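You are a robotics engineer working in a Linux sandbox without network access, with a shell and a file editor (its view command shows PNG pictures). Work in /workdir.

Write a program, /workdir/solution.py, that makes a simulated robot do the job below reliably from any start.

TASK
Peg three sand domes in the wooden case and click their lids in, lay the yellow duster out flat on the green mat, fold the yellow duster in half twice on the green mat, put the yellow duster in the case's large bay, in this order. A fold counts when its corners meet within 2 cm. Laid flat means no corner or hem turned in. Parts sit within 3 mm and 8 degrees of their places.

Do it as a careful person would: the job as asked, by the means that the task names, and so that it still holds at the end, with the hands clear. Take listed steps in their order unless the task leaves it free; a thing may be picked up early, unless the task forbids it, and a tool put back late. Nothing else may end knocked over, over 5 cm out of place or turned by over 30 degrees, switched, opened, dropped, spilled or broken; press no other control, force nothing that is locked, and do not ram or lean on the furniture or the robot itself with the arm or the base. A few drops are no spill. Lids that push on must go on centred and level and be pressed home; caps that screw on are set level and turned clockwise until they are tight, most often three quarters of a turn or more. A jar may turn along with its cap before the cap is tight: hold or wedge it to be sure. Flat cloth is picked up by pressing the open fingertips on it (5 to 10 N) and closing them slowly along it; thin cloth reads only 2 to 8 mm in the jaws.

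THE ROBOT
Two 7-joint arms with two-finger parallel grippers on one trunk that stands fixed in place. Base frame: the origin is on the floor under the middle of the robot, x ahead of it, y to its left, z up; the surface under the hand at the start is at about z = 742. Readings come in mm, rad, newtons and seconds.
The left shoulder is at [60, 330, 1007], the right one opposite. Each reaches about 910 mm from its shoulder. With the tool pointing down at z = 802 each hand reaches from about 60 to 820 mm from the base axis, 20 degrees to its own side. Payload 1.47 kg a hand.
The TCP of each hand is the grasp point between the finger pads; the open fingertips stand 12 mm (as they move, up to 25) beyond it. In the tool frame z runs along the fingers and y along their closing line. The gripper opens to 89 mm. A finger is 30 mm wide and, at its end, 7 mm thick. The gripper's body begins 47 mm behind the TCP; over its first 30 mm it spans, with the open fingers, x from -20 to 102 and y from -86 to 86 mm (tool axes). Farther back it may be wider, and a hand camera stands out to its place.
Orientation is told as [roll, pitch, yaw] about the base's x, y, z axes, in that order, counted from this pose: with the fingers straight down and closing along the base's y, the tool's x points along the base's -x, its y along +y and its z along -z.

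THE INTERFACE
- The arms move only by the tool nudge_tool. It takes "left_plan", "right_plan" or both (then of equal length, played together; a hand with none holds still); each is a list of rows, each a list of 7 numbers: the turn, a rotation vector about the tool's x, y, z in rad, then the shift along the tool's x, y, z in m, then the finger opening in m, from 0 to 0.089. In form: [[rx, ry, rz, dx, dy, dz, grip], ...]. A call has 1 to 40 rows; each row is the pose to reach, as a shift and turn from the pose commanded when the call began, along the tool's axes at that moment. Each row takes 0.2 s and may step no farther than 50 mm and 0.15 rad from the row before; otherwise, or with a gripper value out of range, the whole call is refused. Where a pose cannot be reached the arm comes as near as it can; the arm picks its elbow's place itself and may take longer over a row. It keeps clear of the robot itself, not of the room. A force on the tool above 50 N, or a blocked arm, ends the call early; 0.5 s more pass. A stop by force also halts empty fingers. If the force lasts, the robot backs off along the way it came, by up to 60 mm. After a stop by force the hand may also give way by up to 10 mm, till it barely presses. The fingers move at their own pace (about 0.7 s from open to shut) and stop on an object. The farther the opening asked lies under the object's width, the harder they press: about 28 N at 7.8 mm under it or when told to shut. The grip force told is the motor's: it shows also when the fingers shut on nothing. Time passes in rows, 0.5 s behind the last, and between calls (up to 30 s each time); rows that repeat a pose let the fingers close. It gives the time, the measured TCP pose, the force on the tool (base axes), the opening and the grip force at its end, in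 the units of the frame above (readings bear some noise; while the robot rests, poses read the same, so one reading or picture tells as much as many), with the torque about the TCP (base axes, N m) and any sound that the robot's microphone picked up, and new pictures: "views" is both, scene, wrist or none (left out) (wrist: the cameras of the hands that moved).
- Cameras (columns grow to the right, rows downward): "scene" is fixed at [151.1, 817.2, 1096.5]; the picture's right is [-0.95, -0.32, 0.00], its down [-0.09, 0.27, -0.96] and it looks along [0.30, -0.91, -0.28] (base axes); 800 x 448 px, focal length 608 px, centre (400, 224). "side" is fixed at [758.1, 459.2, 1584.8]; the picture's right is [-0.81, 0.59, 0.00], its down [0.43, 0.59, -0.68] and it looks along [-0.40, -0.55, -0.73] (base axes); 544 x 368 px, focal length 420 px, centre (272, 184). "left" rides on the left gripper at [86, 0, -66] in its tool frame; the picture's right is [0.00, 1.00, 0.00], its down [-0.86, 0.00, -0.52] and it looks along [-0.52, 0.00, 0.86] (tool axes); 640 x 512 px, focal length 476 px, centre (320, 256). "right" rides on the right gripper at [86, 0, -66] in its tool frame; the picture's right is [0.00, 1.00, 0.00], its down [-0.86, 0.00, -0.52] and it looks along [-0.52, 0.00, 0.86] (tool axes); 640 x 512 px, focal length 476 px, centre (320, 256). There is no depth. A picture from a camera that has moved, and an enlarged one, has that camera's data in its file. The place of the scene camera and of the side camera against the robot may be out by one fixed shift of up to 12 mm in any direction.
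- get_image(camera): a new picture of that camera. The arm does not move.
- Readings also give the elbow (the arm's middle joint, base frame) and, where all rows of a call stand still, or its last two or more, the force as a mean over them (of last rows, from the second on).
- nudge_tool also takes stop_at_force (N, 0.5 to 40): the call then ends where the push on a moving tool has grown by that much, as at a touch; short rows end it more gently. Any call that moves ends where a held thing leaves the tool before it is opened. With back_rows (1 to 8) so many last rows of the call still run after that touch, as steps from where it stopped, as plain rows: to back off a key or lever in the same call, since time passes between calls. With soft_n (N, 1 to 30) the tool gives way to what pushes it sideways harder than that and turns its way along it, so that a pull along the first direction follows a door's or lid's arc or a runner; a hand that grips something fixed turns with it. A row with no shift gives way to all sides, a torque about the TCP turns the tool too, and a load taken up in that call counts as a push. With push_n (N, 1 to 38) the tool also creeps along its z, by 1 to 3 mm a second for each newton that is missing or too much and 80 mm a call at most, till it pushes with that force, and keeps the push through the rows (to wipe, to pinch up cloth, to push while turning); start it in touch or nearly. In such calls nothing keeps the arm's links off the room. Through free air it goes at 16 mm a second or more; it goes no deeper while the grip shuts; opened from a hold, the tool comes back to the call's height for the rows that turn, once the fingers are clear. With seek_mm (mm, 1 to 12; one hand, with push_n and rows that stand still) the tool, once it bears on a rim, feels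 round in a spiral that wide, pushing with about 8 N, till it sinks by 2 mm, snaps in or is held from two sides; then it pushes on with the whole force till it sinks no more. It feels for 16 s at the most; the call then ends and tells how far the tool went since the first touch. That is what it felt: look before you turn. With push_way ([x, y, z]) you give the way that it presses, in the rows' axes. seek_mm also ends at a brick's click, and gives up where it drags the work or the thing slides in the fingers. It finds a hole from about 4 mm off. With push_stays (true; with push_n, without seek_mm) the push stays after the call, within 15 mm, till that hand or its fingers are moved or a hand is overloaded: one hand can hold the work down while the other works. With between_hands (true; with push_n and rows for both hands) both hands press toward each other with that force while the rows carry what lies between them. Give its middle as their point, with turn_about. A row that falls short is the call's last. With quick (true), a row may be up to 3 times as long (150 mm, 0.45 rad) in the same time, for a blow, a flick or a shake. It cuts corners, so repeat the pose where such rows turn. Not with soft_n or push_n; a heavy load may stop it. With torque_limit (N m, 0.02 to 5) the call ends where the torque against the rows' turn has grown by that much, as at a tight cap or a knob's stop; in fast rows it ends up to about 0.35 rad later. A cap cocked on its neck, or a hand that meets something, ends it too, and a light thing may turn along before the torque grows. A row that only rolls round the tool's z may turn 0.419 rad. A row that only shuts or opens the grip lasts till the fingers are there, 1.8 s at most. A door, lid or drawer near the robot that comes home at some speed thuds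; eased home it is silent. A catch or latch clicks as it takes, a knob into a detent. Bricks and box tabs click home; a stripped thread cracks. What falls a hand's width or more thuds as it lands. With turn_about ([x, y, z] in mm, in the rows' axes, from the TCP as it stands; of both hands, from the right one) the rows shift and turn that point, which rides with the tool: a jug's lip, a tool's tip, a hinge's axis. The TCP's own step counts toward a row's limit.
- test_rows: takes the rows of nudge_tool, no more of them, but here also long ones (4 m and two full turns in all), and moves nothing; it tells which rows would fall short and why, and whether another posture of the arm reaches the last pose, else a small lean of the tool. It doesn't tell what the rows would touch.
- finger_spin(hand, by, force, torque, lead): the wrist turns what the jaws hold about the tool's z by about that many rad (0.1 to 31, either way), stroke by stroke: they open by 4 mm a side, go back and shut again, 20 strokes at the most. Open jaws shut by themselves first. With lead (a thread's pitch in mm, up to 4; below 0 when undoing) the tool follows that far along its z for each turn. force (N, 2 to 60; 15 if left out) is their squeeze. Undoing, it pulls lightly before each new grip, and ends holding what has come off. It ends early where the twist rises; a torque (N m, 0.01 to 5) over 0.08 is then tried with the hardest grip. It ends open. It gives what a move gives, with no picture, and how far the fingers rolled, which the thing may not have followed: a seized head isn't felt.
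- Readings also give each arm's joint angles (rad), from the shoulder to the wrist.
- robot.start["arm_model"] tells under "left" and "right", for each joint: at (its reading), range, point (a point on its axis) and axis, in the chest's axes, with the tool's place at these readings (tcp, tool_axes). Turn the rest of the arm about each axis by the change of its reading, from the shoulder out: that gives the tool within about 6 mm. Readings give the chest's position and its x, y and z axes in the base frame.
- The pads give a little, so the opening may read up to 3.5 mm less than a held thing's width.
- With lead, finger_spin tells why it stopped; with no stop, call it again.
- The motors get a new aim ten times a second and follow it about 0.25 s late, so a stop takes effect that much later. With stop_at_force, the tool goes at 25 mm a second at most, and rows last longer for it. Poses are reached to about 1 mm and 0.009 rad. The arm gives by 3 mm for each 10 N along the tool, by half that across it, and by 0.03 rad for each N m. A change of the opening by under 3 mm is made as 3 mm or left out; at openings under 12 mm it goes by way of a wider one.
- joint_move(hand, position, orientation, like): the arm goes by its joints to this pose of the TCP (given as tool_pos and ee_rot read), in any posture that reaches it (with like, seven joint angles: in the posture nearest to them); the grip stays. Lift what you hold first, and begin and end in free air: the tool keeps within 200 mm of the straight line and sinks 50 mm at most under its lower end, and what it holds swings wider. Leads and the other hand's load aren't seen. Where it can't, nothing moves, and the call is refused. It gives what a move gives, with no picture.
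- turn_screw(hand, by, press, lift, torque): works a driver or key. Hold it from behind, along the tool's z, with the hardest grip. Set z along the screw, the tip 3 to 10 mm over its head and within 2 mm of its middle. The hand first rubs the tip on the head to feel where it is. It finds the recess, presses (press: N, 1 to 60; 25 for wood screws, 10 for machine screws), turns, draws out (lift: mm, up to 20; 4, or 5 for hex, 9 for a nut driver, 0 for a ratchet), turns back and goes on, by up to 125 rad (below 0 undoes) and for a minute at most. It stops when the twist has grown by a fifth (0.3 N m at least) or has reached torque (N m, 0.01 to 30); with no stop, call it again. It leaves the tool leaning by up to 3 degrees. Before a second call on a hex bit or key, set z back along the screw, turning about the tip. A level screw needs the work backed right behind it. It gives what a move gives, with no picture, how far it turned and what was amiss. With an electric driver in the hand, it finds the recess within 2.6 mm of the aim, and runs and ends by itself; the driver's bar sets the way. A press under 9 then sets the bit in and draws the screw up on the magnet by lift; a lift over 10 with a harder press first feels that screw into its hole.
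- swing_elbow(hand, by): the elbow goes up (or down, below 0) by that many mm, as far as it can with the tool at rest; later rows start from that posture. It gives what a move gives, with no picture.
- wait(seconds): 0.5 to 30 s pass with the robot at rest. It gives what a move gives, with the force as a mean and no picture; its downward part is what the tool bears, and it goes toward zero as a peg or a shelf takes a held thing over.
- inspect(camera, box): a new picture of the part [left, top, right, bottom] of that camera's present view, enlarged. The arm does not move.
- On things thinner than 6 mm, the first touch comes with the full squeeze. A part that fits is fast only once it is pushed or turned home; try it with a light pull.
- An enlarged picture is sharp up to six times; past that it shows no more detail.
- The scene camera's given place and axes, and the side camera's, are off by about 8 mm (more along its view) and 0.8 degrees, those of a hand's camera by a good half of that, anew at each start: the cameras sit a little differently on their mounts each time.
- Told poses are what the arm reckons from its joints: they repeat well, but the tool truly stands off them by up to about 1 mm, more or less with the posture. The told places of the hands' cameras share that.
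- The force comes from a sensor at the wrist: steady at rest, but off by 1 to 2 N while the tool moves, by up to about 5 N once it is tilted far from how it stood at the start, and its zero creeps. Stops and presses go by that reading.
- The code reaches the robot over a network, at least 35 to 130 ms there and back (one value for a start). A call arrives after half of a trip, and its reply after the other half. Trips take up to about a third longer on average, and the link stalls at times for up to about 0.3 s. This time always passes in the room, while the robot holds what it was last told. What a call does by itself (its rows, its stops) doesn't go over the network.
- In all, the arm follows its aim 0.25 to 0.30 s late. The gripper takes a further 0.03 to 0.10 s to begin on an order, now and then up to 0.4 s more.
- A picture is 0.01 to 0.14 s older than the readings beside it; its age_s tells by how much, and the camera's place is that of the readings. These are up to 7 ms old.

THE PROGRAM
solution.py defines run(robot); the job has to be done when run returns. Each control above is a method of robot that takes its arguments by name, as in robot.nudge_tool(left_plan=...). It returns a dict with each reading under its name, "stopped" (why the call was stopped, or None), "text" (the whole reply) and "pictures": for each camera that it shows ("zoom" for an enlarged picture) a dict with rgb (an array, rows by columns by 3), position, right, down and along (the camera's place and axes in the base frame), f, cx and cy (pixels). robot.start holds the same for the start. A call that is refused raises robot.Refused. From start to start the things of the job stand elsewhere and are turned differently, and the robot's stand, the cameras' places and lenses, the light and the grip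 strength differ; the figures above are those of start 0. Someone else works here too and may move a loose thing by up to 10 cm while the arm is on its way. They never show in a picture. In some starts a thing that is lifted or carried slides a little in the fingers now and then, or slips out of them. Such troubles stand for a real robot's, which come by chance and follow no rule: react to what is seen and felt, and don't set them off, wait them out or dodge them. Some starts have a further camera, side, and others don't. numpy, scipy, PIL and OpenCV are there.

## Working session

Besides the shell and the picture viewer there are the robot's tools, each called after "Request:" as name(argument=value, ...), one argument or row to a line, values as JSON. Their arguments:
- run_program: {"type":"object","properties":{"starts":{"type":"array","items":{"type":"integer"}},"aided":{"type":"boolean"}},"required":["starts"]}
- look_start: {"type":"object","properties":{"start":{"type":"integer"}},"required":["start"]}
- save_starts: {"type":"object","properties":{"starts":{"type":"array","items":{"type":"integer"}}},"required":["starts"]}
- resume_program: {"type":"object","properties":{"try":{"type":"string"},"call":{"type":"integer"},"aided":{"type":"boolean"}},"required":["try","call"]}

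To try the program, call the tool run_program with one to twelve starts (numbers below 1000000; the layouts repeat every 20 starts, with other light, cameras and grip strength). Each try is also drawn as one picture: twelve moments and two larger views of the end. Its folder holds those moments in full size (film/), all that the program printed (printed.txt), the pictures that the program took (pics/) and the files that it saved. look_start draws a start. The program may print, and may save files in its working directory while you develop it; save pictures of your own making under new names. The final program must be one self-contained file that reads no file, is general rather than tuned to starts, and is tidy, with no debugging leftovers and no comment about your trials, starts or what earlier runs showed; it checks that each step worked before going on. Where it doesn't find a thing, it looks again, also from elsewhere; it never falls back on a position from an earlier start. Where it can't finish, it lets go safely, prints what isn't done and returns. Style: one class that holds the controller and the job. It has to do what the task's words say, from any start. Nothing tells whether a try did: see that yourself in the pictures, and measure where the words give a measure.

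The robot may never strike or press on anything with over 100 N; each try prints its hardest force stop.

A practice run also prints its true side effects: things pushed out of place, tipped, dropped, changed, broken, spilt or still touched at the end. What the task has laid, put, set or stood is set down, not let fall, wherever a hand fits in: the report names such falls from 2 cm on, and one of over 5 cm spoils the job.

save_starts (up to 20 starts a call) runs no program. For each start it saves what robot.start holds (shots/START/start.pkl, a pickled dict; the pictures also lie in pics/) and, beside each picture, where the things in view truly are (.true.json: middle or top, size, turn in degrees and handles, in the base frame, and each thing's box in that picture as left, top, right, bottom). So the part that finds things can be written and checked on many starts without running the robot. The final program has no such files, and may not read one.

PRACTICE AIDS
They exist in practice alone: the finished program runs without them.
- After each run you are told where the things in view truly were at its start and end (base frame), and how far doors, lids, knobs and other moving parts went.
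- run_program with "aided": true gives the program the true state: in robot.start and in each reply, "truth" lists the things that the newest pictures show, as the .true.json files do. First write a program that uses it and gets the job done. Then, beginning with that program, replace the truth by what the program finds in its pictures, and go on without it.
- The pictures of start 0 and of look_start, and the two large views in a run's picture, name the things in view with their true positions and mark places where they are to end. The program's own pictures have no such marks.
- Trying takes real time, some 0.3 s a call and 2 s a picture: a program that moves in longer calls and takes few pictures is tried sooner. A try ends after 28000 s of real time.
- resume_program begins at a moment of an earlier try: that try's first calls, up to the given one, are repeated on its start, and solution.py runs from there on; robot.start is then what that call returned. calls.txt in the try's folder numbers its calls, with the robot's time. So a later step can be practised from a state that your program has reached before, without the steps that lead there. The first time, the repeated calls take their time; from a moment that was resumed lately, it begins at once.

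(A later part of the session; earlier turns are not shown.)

```bash
cd /workdir; ls; ls src tools runs | head -120; wc -l src/*
```

```text
base.py
cloth1.py
exp1.py
exp2.py
exp3.py
exp4.py
exp5.py
pics
runs
shots
solution.py
src
start0
tmp
tools
runs:
002_start17
002_start2
003_start0
004_start0
004_start11
004_start16
004_start6
005_start0
005_start10
005_start14
005_start6
006_start0
006_start1
006_start11
006_start14
006_start16
006_start17
006_start3
006_start6
007_start0
007_start1
007_start10
007_start11
007_start14
007_start16
007_start17
007_start19
007_start3
007_start5
007_start6
007_start7
008_start5
009_start0
009_start1
009_start10
009_start14
009_start16
009_start17
009_start3
009_start5
009_start7
010_start17
011_start10
012_start10
013_start10
014_start10
015_start10
016_start0
016_start1
016_start11
016_start12
016_start13
016_start16
016_start17
016_start19
016_start2
016_start3
016_start4
016_start9
017_start0
017_start11
017_start13
017_start16
017_start17
017_start19
017_start2
017_start6
017_start9
018_start0
018_start17
018_start9
019_start0
019_start11
019_start13
019_start16
019_start17
019_start19
019_start2
019_start9
020_start20
020_start21
020_start22
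020_start23
020_start25
020_start26
020_start30
020_start33
020_start34
020_start35
020_start37
020_start38
021_start20
021_start21
021_start22
021_start23
021_start25
021_start26
021_start30
021_start33
021_start34
021_start35
021_start37
021_start38
022_start33
023_start33
024_start33
025_start33
026_start33
027_start33
028_start33
029_start33
030_start33
031_start33
032_start33
033_start33
034_start33

src:
a_head.py
   143 src/a_head.py
    26 src/a_solid.py
     3 src/b_job.py
   280 src/b_motion.py
   116 src/c_fit.py
   133 src/c_vision.py
   192 src/d_0survey.py
   331 src/d_1parts.py
   414 src/e_cloth.py
   153 src/e_fold.py
    22 src/x_cloth.py
    88 src/x_flip.py
    26 src/x_fold.py
    45 src/x_full.py
    52 src/x_grip.py
    18 src/x_parts.py
    47 src/x_pinch.py
    13 src/x_run.py
     8 src/x_scoop.py
    42 src/x_survey.py
    31 src/x_touch.py
     2 src/y_state.py
    80 src/z_debug.py
  2265 total
```

```bash
cd /workdir; cat src/a_head.py src/a_solid.py src/b_job.py src/b_motion.py
```

```text
"""Pegs three domes in the case, clicks their lids in, then flattens, folds and stows the duster.

Lengths are in mm and angles in rad, in the base frame. A hand's attitude is (yaw, lean x, lean y):
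the fingers point from straight down towards (lean x, lean y) by that vector's length.
"""
import itertools
import json, time  #dbg
from types import SimpleNamespace

import cv2
import numpy as np
from PIL import Image  #dbg
from scipy.optimize import least_squares
from scipy.spatial.transform import Rotation

HANDS = ('left', 'right')
SIGN = {'left': 1, 'right': -1}
TABLE = 742.0
DOWN = np.diag([-1.0, 1.0, -1.0])
UP = np.array([0.0, 0.0, 1.0])
CAMERA, CAMERA_TILT = np.array([86.0, 0.0, -66.0]), 0.544
FINGERTIP = np.array([0.0, 0.0, 25.0])
PAD = 29.0
UPPER_ARM, FOREARM = 297.7, 351.2
# Balls that enclose a hand (tool axes), and the radii of those along its arm from the wrist back.
HAND_BALLS = np.array([[0, 0, 5, 22], [0, 0, -60, 48], [80, 0, -70, 34], [0, 0, -125, 48], [0, 0, -190, 50],
                       [0, 0, -247, 62]], float)
RADII = np.r_[HAND_BALLS[:, 3], 75, 60, 65, 90, 65]
HAND_EDGES = np.array([[102, 28, -47], [102, -28, -47], [104, 0, -80], [-20, 62, -47], [-20, -62, -47],
                       [20, 62, -47], [20, -62, -47], [-45, 0, -95]], float)
# Points on a finger: across it, outward from its pad, and back from its tip.
FINGER = np.array([(x, y, z) for x in np.linspace(-14.5, 14.5, 7) for y, z in (
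    (0, 0), (3.5, 0), (7, 0), (7, 4), (7, 8), (7, 12), (12, 17), (12, 21), (20, 26), (20, 34), (20, 45),
    (0, 6), (0, 12), (0, 18), (0, 24))])
LEANS = np.array([v for v in itertools.product(np.arange(-20, 21) * 0.05, repeat=2) if np.hypot(*v) < 1.03])

GRID = 50.0
CASE_HALF, BOARD_HALF = np.array([152.0, 115.0]), np.array([100.0, 55.0])
CASE_FLOOR, CASE_TOP, BOARD_TOP, PEG_TOP = TABLE + 6, TABLE + 24, TABLE + 8, TABLE + 13.3
BAY_OFFSET, BAY_HALF, PEG_OFFSET, PEG_BAY_HALF = 37.0, 109.0, -112.2, 33.8
PEG_ROW = (-68.5, 0.0, 68.5)
DUSTER = np.array([312.0, 330.0])
SIDE = DUSTER.mean()


class Trouble(Exception):
    """A step did not go as planned."""


def unit(v):
    v = np.asarray(v, float)
    return v / np.maximum(np.linalg.norm(v, axis=-1, keepdims=True), 1e-9)


def norm(v):
    return np.linalg.norm(v, axis=-1)


def wrap(angle, period=2 * np.pi):
    return (angle + period / 2) % period - period / 2


def heading(angle):
    return np.array([np.cos(angle), np.sin(angle)])


def bearing(v):
    return np.arctan2(v[..., 1], v[..., 0])


def perp(v):
    return np.array([-v[1], v[0]])


def cross(a, b):
    return a[..., 0] * b[..., 1] - a[..., 1] * b[..., 0]


def at(xy, z):
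    return np.array([xy[0], xy[1], z], float)


def local(xy, pose):
    """Places in the axes of a pose (x, y, angle) on the table."""
    ahead = heading(pose[2])
    return (np.asarray(xy)[..., :2] - pose[:2]) @ np.stack([ahead, perp(ahead)], 1)


def placed(xy, pose):
    ahead = heading(pose[2])
    return pose[:2] + np.asarray(xy) @ np.stack([ahead, perp(ahead)])


def outside(*beyond):
    """The distance from a block, given how far a point lies beyond each pair of its faces; negative within."""
    beyond = np.stack(np.broadcast_arrays(*beyond), -1)
    return norm(np.maximum(beyond, 0)) + np.minimum(beyond.max(-1), 0)


def tip_length(opening):
    """How far the fingertips stand beyond the TCP."""
    return FINGERTIP[2] - 13 * (opening / 89) ** 2.5


def finger_points(opening):
    return np.concatenate([FINGER * [1, side, -1] + [0, side * opening / 2, tip_length(opening)] for side in (1, -1)])


def axes_of(attitude):
    """The tool's axes (columns) for one attitude or an array of them."""
    o = np.asarray(attitude, float)
    zero = np.zeros_like(o[..., 0])
    lean = Rotation.from_rotvec(np.stack([o[..., 2], -o[..., 1], zero], -1))
    return (lean * Rotation.from_rotvec(np.stack([zero, zero, o[..., 0]], -1))).as_matrix() @ DOWN


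def attitude_of(axes, yaw_near):
    lean = unit(axes[:2, 2]) * np.arccos(np.clip(-axes[2, 2], -1, 1))
    upright = Rotation.from_rotvec([-lean[1], lean[0], 0]).as_matrix() @ axes
    return np.array([yaw_near + wrap(bearing(-upright[:2, 0]) - yaw_near), *lean])


def angle_between(axes_a, axes_b):
    return Rotation.from_matrix(axes_a.T @ axes_b).magnitude()


def project(pic, points):
    d = np.asarray(points, float) - pic['position']
    depth = np.maximum(d @ pic['along'], 1e-3)
    return np.stack([pic['cx'] + pic['f'] * (d @ pic['right']) / depth,
                     pic['cy'] + pic['f'] * (d @ pic['down']) / depth], -1)


def rays(pic, pixels):
    uv = np.asarray(pixels, float)
    return pic['along'] + ((uv[..., :1] - pic['cx']) * pic['right'] + (uv[..., 1:] - pic['cy']) * pic['down']) / pic['f']


def on_plane(pic, pixels, z):
    d = rays(pic, pixels)
    return pic['position'] + d * (z - pic['position'][2]) / d[..., 2:]


def sphere_points(count):
    k = np.arange(count) + 0.5
    z = 1 - 2 * k / count
    return np.c_[np.sqrt(1 - z * z)[:, None] * heading(2.39996 * k).T, z]


def turned(kind, parts, rings, step, **handling):
    """A turned thing: convex parts as (radius, height) from its middle, its creases, and the spacing of the points
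    that stand for its edges. For handling: its width in the jaws, their opening round it, how far below its middle
    the fingertips may go (best first), how far the hand may lean to put it in, and the height of its middle once
    it is in its place."""
    return SimpleNamespace(kind=kind, parts=[np.array(p, float) for p in parts], rings=rings, step=step, outlines={},
                           radius=max(r for p in parts for r, _ in p), foot=-parts[0][0][1], **handling)


LID = turned('lid', [[(5.6, -6.75), (5.6, -0.25)], [(7.3, -0.25), (7.3, 0.3)], [(6.1, 0.3), (6.1, 1.6), (5.7, 2.4), (4.2, 3.1)]],
             [(5.6, -6.75), (7.3, -0.25), (7.3, 0.3), (6.1, 0.3)], 0.8,
             width=14.4, opening=22, depths=(3.7,), slant=0.23, seat=CASE_FLOOR + 36.3)
DOME = turned('dome', [[(22.6, -18), (22.4, -17), (20.5, -13.5)],
                       [(20.5, -13.5), (20.5, -3), (20.3, 1), (19.6, 5), (18.3, 9), (15.8, 13), (12.2, 16), (9, 18)]],
              [(8.3, 18), (6.35, 18)], 1.8, width=40.8, opening=52, depths=(9, 7, 5), slant=0.55, seat=CASE_FLOOR + 18)
PEG = turned('peg', [[(12.2, -7), (12.2, -0.6), (11.6, 0)]], [(11.6, 0)], 1.5)
AXES = sphere_points(360)
LID_HANDLE = 6.4


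class Job:
    """The controller of both arms and the job that it does."""

    def __init__(self, robot):
        self.robot = robot
        self.reply = robot.start
        model = self.reply['arm_model']
        self.shoulder = {h: np.add(self.reply['chest position'], model[h]['point'][0]) for h in HANDS}
        self.sense = {h: np.sign(model[h]['axis'][0][2]) for h in HANDS}
        self.links = {h: SimpleNamespace(**{k: np.array(v, float) for k, v in model[h].items()}) for h in HANDS}
        self.place, self.attitude, self.grip = {}, {}, {}
        for h in HANDS:
            self.sync(h, rewind=True)
            self.grip[h] = 0.0 if self.read(h, 'finger_force') > 3 else min(89.0, float(self.read(h, 'width')))
        self.wall = self.shoulder['right'][1] - 160
        self.mounts, self.lenses = {h: np.zeros(6) for h in HANDS}, {}
        self.mat, self.near_x, self.left_y, self.case, self.board = None, None, None, None, None
        self.free, self.loose, self.mistaken, self.held = None, {}, [], None
        self.pegged, self.lidded = [None] * 3, [None] * 3
        self.snaps, self.board_pushes = 0, 0
        self.random = np.random.default_rng(0)
        self.truth, self.shots, self.t0, self.mode = robot.start.get('truth'), 0, time.time(), {}  #dbg

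    # ------------------------------------------------------------------ the arms' geometry

    def read(self, hand, name):
        return np.array(self.reply[f'{hand}_{name}'], float)

    def easy_yaw(self, hand, place):
        """The yaw that leaves the last joint in the middle of its range."""
        return bearing(np.asarray(place)[:2] - self.shoulder[hand][:2]) - np.pi

    def arm(self, hand, places, attitudes):
        """Where the arm lies for an array of tool poses, with its elbow up."""
        shoulder, axes = self.shoulder[hand], axes_of(attitudes)
        z = axes[..., 2]
        hand_balls = places[:, None] + HAND_BALLS[:, :3] @ axes.transpose(0, 2, 1)
        flange = hand_balls[:, -1]
        offset = unit((flange - shoulder) * [1, 1, 0])
        for _ in range(3):
            offset = unit(offset - z * (offset * z).sum(1, keepdims=True))
            wrist = flange - 76 * offset
            span, out = norm(wrist - shoulder), unit((wrist - shoulder) * [1, 1, 0])
            rise = np.arcsin((wrist - shoulder)[:, 2] / span) + np.arccos(
                np.clip((UPPER_ARM ** 2 + span ** 2 - FOREARM ** 2) / (2 * UPPER_ARM * span), -1, 1))
            elbow = shoulder + UPPER_ARM * (out * np.cos(rise)[:, None] + UP * np.sin(rise)[:, None])
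            dip = np.arctan2((wrist - elbow)[:, 2], ((wrist - elbow) * out).sum(1)) - 0.222
            forearm = out * np.cos(dip)[:, None] + UP * np.sin(dip)[:, None]
            bend = np.arctan2((z * out).sum(1) * np.sin(dip) - z[:, 2] * np.cos(dip), (z * forearm).sum(1))
            offset = np.where(bend[:, None] > 0.15, forearm, out)
        offset = unit(flange - wrist)
        guess = bearing(places - shoulder) - np.pi - attitudes[:, 0]
        roll = guess + wrap(np.arctan2(-(offset * axes[..., 1]).sum(1), (offset * axes[..., 0]).sum(1)) - guess)
        links = [wrist, (2 * wrist + elbow) / 3, (wrist + 2 * elbow) / 3, elbow, (elbow + shoulder) / 2]
        return SimpleNamespace(axes=axes, balls=np.concatenate([hand_balls, np.stack(links, 1)], 1), wrist=wrist,
                               elbow=elbow, out=out, span=span, bend=bend, roll=roll)

    def wall_shortfall(self, hand, arm):
        """By how much the arm comes too near the wall beside the table."""
        ahead = ((arm.elbow - self.shoulder[hand]) * arm.out).sum(1)
        swung = self.shoulder[hand][1] + 0.6 * np.minimum(ahead - 52, 0) + 52 * arm.out[:, 1]
        nearest = np.min([(arm.balls[:, :6, 1] - RADII[:6]).min(1) - 25, arm.wrist[:, 1] - 152,
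                          np.minimum(arm.elbow[:, 1], swung) - 152], 0)
        return np.maximum(self.wall - nearest, 0)

    def misfit(self, hand, places, attitudes, nearest=190):
        """Zero for tool poses that the arm reaches clear of the room, with its wrist no nearer than that to its
        shoulder; else about the mm that it lacks."""
        arm = self.arm(hand, places, attitudes)
        edges = places[:, None] + HAND_EDGES @ arm.axes.transpose(0, 2, 1)
        lacks = [arm.span - 625, nearest - arm.span, 100 * (0.25 - arm.bend), 100 * (abs(arm.roll) - 2.8),
                 (self.ground(edges, 15) + 8 - edges[..., 2]).max(1),
                 (self.ground(arm.balls[:, 3:7], 40) + 8 + RADII[3:7] - arm.balls[:, 3:7, 2]).max(1)]
        return np.maximum(lacks, 0).sum(0) + self.wall_shortfall(hand, arm)

    def ground(self, xy, margin):
        """The height of what stands at these places: the mat, the case's rim or its domes."""
        if self.case is None:
            return np.full(xy.shape[:-1], TABLE)
        xy = local(xy, self.case)
        inside = (abs(xy) < CASE_HALF + margin).all(-1)
        domes = (abs(xy - [PEG_OFFSET, 0]) < np.array([21, 91]) + margin).all(-1)
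        return np.where(domes, 792.0, np.where(inside, CASE_TOP, TABLE))

    def best_pose(self, hand, tip, yaw, lean=(0, 0), leans=LEANS, flat=True):
        """The pose that fits and leans most nearly as asked, with the fingertips (flat: their lowest edge) at tip."""
        for options in (np.array([lean], float), leans):
            attitudes = np.c_[np.full(len(options), yaw), options]
            axes = axes_of(attitudes)
            places = tip - axes @ FINGERTIP + flat * UP * (15 * abs(axes[:, 2, :1]) + 5 * abs(axes[:, 2, 1:2]))
            lack = self.misfit(hand, places, attitudes)
            cost = norm(options - lean) + 0.1 * lack
            k = np.argmin(cost)
            if lack[k] == 0:
                break
        return SimpleNamespace(place=places[k], attitude=attitudes[k], lack=lack[k], cost=cost[k])

    def arms_gap(self, left, right):
        a, b = (self.arm(h, p.place[None], p.attitude[None]).balls[0] for h, p in zip(HANDS, (left, right)))
        return (norm(a[:, None] - b) - RADII[:, None] - RADII).min()

    def chain(self, hand, joints):
        """The TCP, the tool's axes, the elbow and the Jacobian for an array of joint angles."""
        links = self.links[hand]
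        turn, shift = np.tile(np.eye(3), (len(joints), 1, 1)), self.shoulder[hand] - links.point[0]
        points, axes = [], []
        for point, axis, change in zip(links.point, unit(links.axis), (joints - links.at).T):
            points.append(turn @ point + shift)
            axes.append(turn @ axis)
            turn = turn @ Rotation.from_rotvec(np.outer(change, axis)).as_matrix()
            shift = points[-1] - turn @ point
        tcp = turn @ links.tcp + shift
        jacobian = np.concatenate([np.cross(axes, tcp - points) / 1000, axes], 2).transpose(1, 2, 0)
        return tcp, turn @ links.tool_axes.T, points[3], jacobian

    def reach(self, hand, joints, place, axes):
        """The joint angles and the elbow with which an arm reaches a pose nearby; like the arm, it changes them least."""
        for _ in range(2):
            tcp, tool, elbow, jacobian = self.chain(hand, joints)
            error = np.c_[(place - tcp) / 1000, Rotation.from_matrix(axes @ tool.transpose(0, 2, 1)).as_rotvec()]
            inverse = jacobian.transpose(0, 2, 1) @ np.linalg.inv(jacobian @ jacobian.transpose(0, 2, 1) + 1e-5 * np.eye(6))
            joints = joints + (inverse @ error[..., None])[..., 0]
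        return joints, elbow

    def elbow_room(self, hand, joints, way):
        """How far each of these postures keeps the elbow off the wall and high up, and the joints off their limits,
        while the hand follows the way."""
        room, (low, high) = np.full(len(joints), np.inf), self.links[hand].range.T
        for (a, u), (b, v) in zip([(self.place[hand], self.attitude[hand])] + way, way):
            for s in np.linspace(0, 1, 2 + int(norm(b - a) / 30 + norm(v - u) / 0.15))[1:]:
                joints, elbow = self.reach(hand, joints, a + s * (b - a), axes_of(u + s * (v - u)))
                room = np.min([room, elbow[:, 1] - self.wall - 140, elbow[:, 2] - TABLE - 220, abs(elbow[:, 1]) - 60,
                               15 + 100 * np.minimum(joints - low, high - joints).min(1)], 0)
        return room

    # ------------------------------------------------------------------ motion

    def mind_elbow(self, hand, way):
        """Swivels an arm about its resting hand where the posture that it has leaves too little room on that way."""
        place, axes = self.place[hand], axes_of(self.attitude[hand])
        postures = [self.read(hand, 'joint angles')[None]]
        if self.elbow_room(hand, postures[0], way)[0] > 18:
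            return
        for sign in (1, -1):
            onward = sign * np.eye(7)[0]
            for _ in range(12):
                free = np.linalg.svd(self.chain(hand, postures[-1])[3][0])[2][-1]
                onward = free * np.sign(free @ onward)
                postures.append(self.reach(hand, postures[-1] + 0.2 * onward, place, axes)[0])
            postures.reverse()
        postures = np.concatenate(postures)
        room = self.elbow_room(hand, postures, way)
        room = np.minimum(room[1:-1], (room[:-2] + room[2:]) / 2)
        steps = int(np.argmax(np.minimum(room, 35) - 0.7 * abs(np.arange(-11, 12)))) - 11
        self.log('elbow', hand, steps, np.round(room[[11, 11 + steps]]))  #dbg
        for k in np.linspace(0, steps, 1 + (abs(steps) + 2) // 3)[1:]:
            self.move_joints(hand, place, axes, postures[12 + round(k)])
        if steps: self.log('   joints off', np.round(self.read(hand, 'joint angles') - postures[12 + steps], 2).tolist())  #dbg

    def sync(self, hand, rewind=False):
        """Takes the measured pose for the commanded one; with rewind, the yaw's whole turns come from the joints."""
        self.place[hand] = self.read(hand, 'tool_pos')
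        if rewind:
            yaw = self.easy_yaw(hand, self.place[hand]) - self.sense[hand] * self.read(hand, 'joint angles')[6]
        else:
            yaw = self.attitude[hand][0]
        self.attitude[hand] = attitude_of(self.tool_axes(hand), yaw)

    def tool_axes(self, hand):
        return Rotation.from_euler('xyz', self.read(hand, 'ee_rot')).as_matrix() @ DOWN

    def fingertip(self, hand):
        return self.place[hand] + axes_of(self.attitude[hand]) @ FINGERTIP

    def play(self, ways, step=45.0, hold=0, **options):
        """Takes the hands through their waypoints (place, attitude, opening; None keeps a value) together."""
        turn = 0.13
        if options.get('quick'):
            step, turn = 90.0, 0.33
        now = {h: (self.place[h], self.attitude[h], self.grip[h]) for h in ways}
        poses = {h: [] for h in ways}
        for points in zip(*ways.values()):
            goal = {h: [old if new is None else np.array(new, float) for old, new in zip(now[h], point)]
                    for h, point in zip(ways, points)}
            rows = max(1, *(int(np.ceil(max(norm(goal[h][0] - now[h][0]) / step,
                                            1.08 * norm(goal[h][1] - now[h][1]) / turn))) for h in ways))
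            for h, s in itertools.product(ways, np.arange(1, rows + 1) / rows):
                poses[h].append((now[h][0] + s * (goal[h][0] - now[h][0]), now[h][1] + s * (goal[h][1] - now[h][1]),
                                 float(goal[h][2])))
            now = goal
        for h in ways:
            poses[h] += poses[h][-1:] * hold
        for first in range(0, max(map(len, poses.values())), 40):
            self.nudge({h: poses[h][first:first + 40] for h in ways}, options)
            if self.reply['stopped']:
                if 'stop_at_force' in options:
                    return
                raise Trouble(self.reply['stopped'])

    def nudge(self, poses, options):
        plans = {}
        for h, rows in poses.items():
            back = axes_of(self.attitude[h]).T
            plans[h + '_plan'] = [[*map(float, Rotation.from_matrix(back @ axes_of(o)).as_rotvec()),
                                   *map(float, back @ (p - self.place[h]) / 1000), g / 1000] for p, o, g in rows]
        self.reply = self.robot.nudge_tool(**plans, **options)
        self.watch()  #dbg
        self.snaps += any(line.startswith('heard') and 'snap' in line for line in self.reply['text'].split('\n'))
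        worst = 0
        for h, rows in poses.items():
            self.place[h], self.attitude[h], self.grip[h] = rows[-1]
            off = norm(self.place[h] - self.read(h, 'tool_pos'))
            turned = angle_between(axes_of(self.attitude[h]), self.tool_axes(h))
            felt = self.reply['stopped'] or 'push_n' in options
            if felt or off > 1.5 or turned > 0.02:
                if not felt and (off > 6 or turned > 0.03): self.log('short', h, round(off, 1), round(turned, 3), self.notes())  #dbg
                self.sync(h)
            else:
                self.place[h] = 0.65 * self.place[h] + 0.35 * self.read(h, 'tool_pos')
            worst = max(worst, 0 if felt else off + 100 * turned)
        if worst > 30:
            raise Trouble('a hand fell short of its aim')

    def shift(self, hands, by, grip=None, **options):
        self.play({h: [(self.place[h] + by, None, grip)] for h in hands}, **options)

    def free_pose(self, hand, place, attitude):
        """The pose, or one near it that fits: leant about the fingertips, and moved off the wall if need be."""
        pose = self.best_pose(hand, place + axes_of(attitude) @ FINGERTIP, attitude[0], attitude[1:], flat=False)
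        aside = self.wall_shortfall(hand, self.arm(hand, pose.place[None], pose.attitude[None]))[0]
        return pose.place + [aside, aside, 0], pose.attitude

    def travel(self, goals, height=0.0):
        """Brings hands to (place, attitude, opening) through free air, no lower than height on the way."""
        ways = {}
        for h, (place, attitude, grip) in goals.items():
            start, end = (at(p, max(p[2], height)) for p in (self.place[h], place))
            ways[h] = [(*self.free_pose(h, start + s * (end - start), self.attitude[h] + s * (attitude - self.attitude[h])),
                        grip if s else None) for s in np.linspace(0, 1, 5)] + [(place, attitude, grip)]
        if all(place[2] >= height for place, _, _ in goals.values()):
            ways = {h: way[:-2] + way[-1:] for h, way in ways.items()}
        if all(self.place[h][2] >= height for h in goals):
            ways = {h: way[1:] for h, way in ways.items()}
        for h, way in ways.items():
            self.mind_elbow(h, [pose[:2] for pose in way])
        self.play(ways, quick=True, hold=1)

    def move_joints(self, hand, place, axes, like):
        self.reply = self.robot.joint_move(hand=hand, position=place.tolist(), like=[float(q) for q in like],
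                                           orientation=Rotation.from_matrix(axes @ DOWN).as_euler('xyz').tolist())
        self.watch()  #dbg
        self.sync(hand, rewind=True)
        if self.reply['stopped']:
            raise Trouble(self.reply['stopped'])

    def posture(self, hand, place, attitude):
        """Goes to a pose by the joints, ending with the elbow up and the shoulder half turned."""
        arm = self.arm(hand, place[None], attitude[None])
        way, sense = bearing(arm.out[0]), self.sense[hand]
        first = 0.5 * way + 0.1 if hand == 'right' else way
        self.move_joints(hand, place, axes_of(attitude), [sense * first, 0, sense * (way - first), 2, 0, 1.2, sense * arm.roll[0]])

    def tidy_arm(self, hand):
        """Brings an elbow that has strayed sideways or down back up."""
        place, attitude = self.place[hand], self.attitude[hand]
        strayed = norm(self.read(hand, 'elbow') - self.arm(hand, place[None], attitude[None]).elbow[0])
        if strayed > 90 or abs(self.read(hand, 'joint angles')[0]) > 1.4:
            self.posture(hand, place, attitude)

    def open_wide(self, hand):
        if self.read(hand, 'width') < 87:
            self.shift([hand], 0, grip=89, hold=2)

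    def view_pose(self, hand, aim, distance, yaw, tilt=0.0):
        """The pose that fits and has the camera look at aim from that far, as nearly as it can from straight above
        (or tilted by so much, with the tool more upright)."""
        lean = (tilt - CAMERA_TILT) * heading(yaw)
        attitudes = np.c_[np.full(len(LEANS) + 1, yaw), np.r_[[lean], LEANS]]
        axes = axes_of(attitudes)
        places = aim - axes @ (CAMERA + distance * np.array([-np.sin(CAMERA_TILT), 0, np.cos(CAMERA_TILT)]))
        k = np.argmin(norm(attitudes[:, 1:] - lean) + 0.1 * self.misfit(hand, places, attitudes))
        return places[k], attitudes[k]
```

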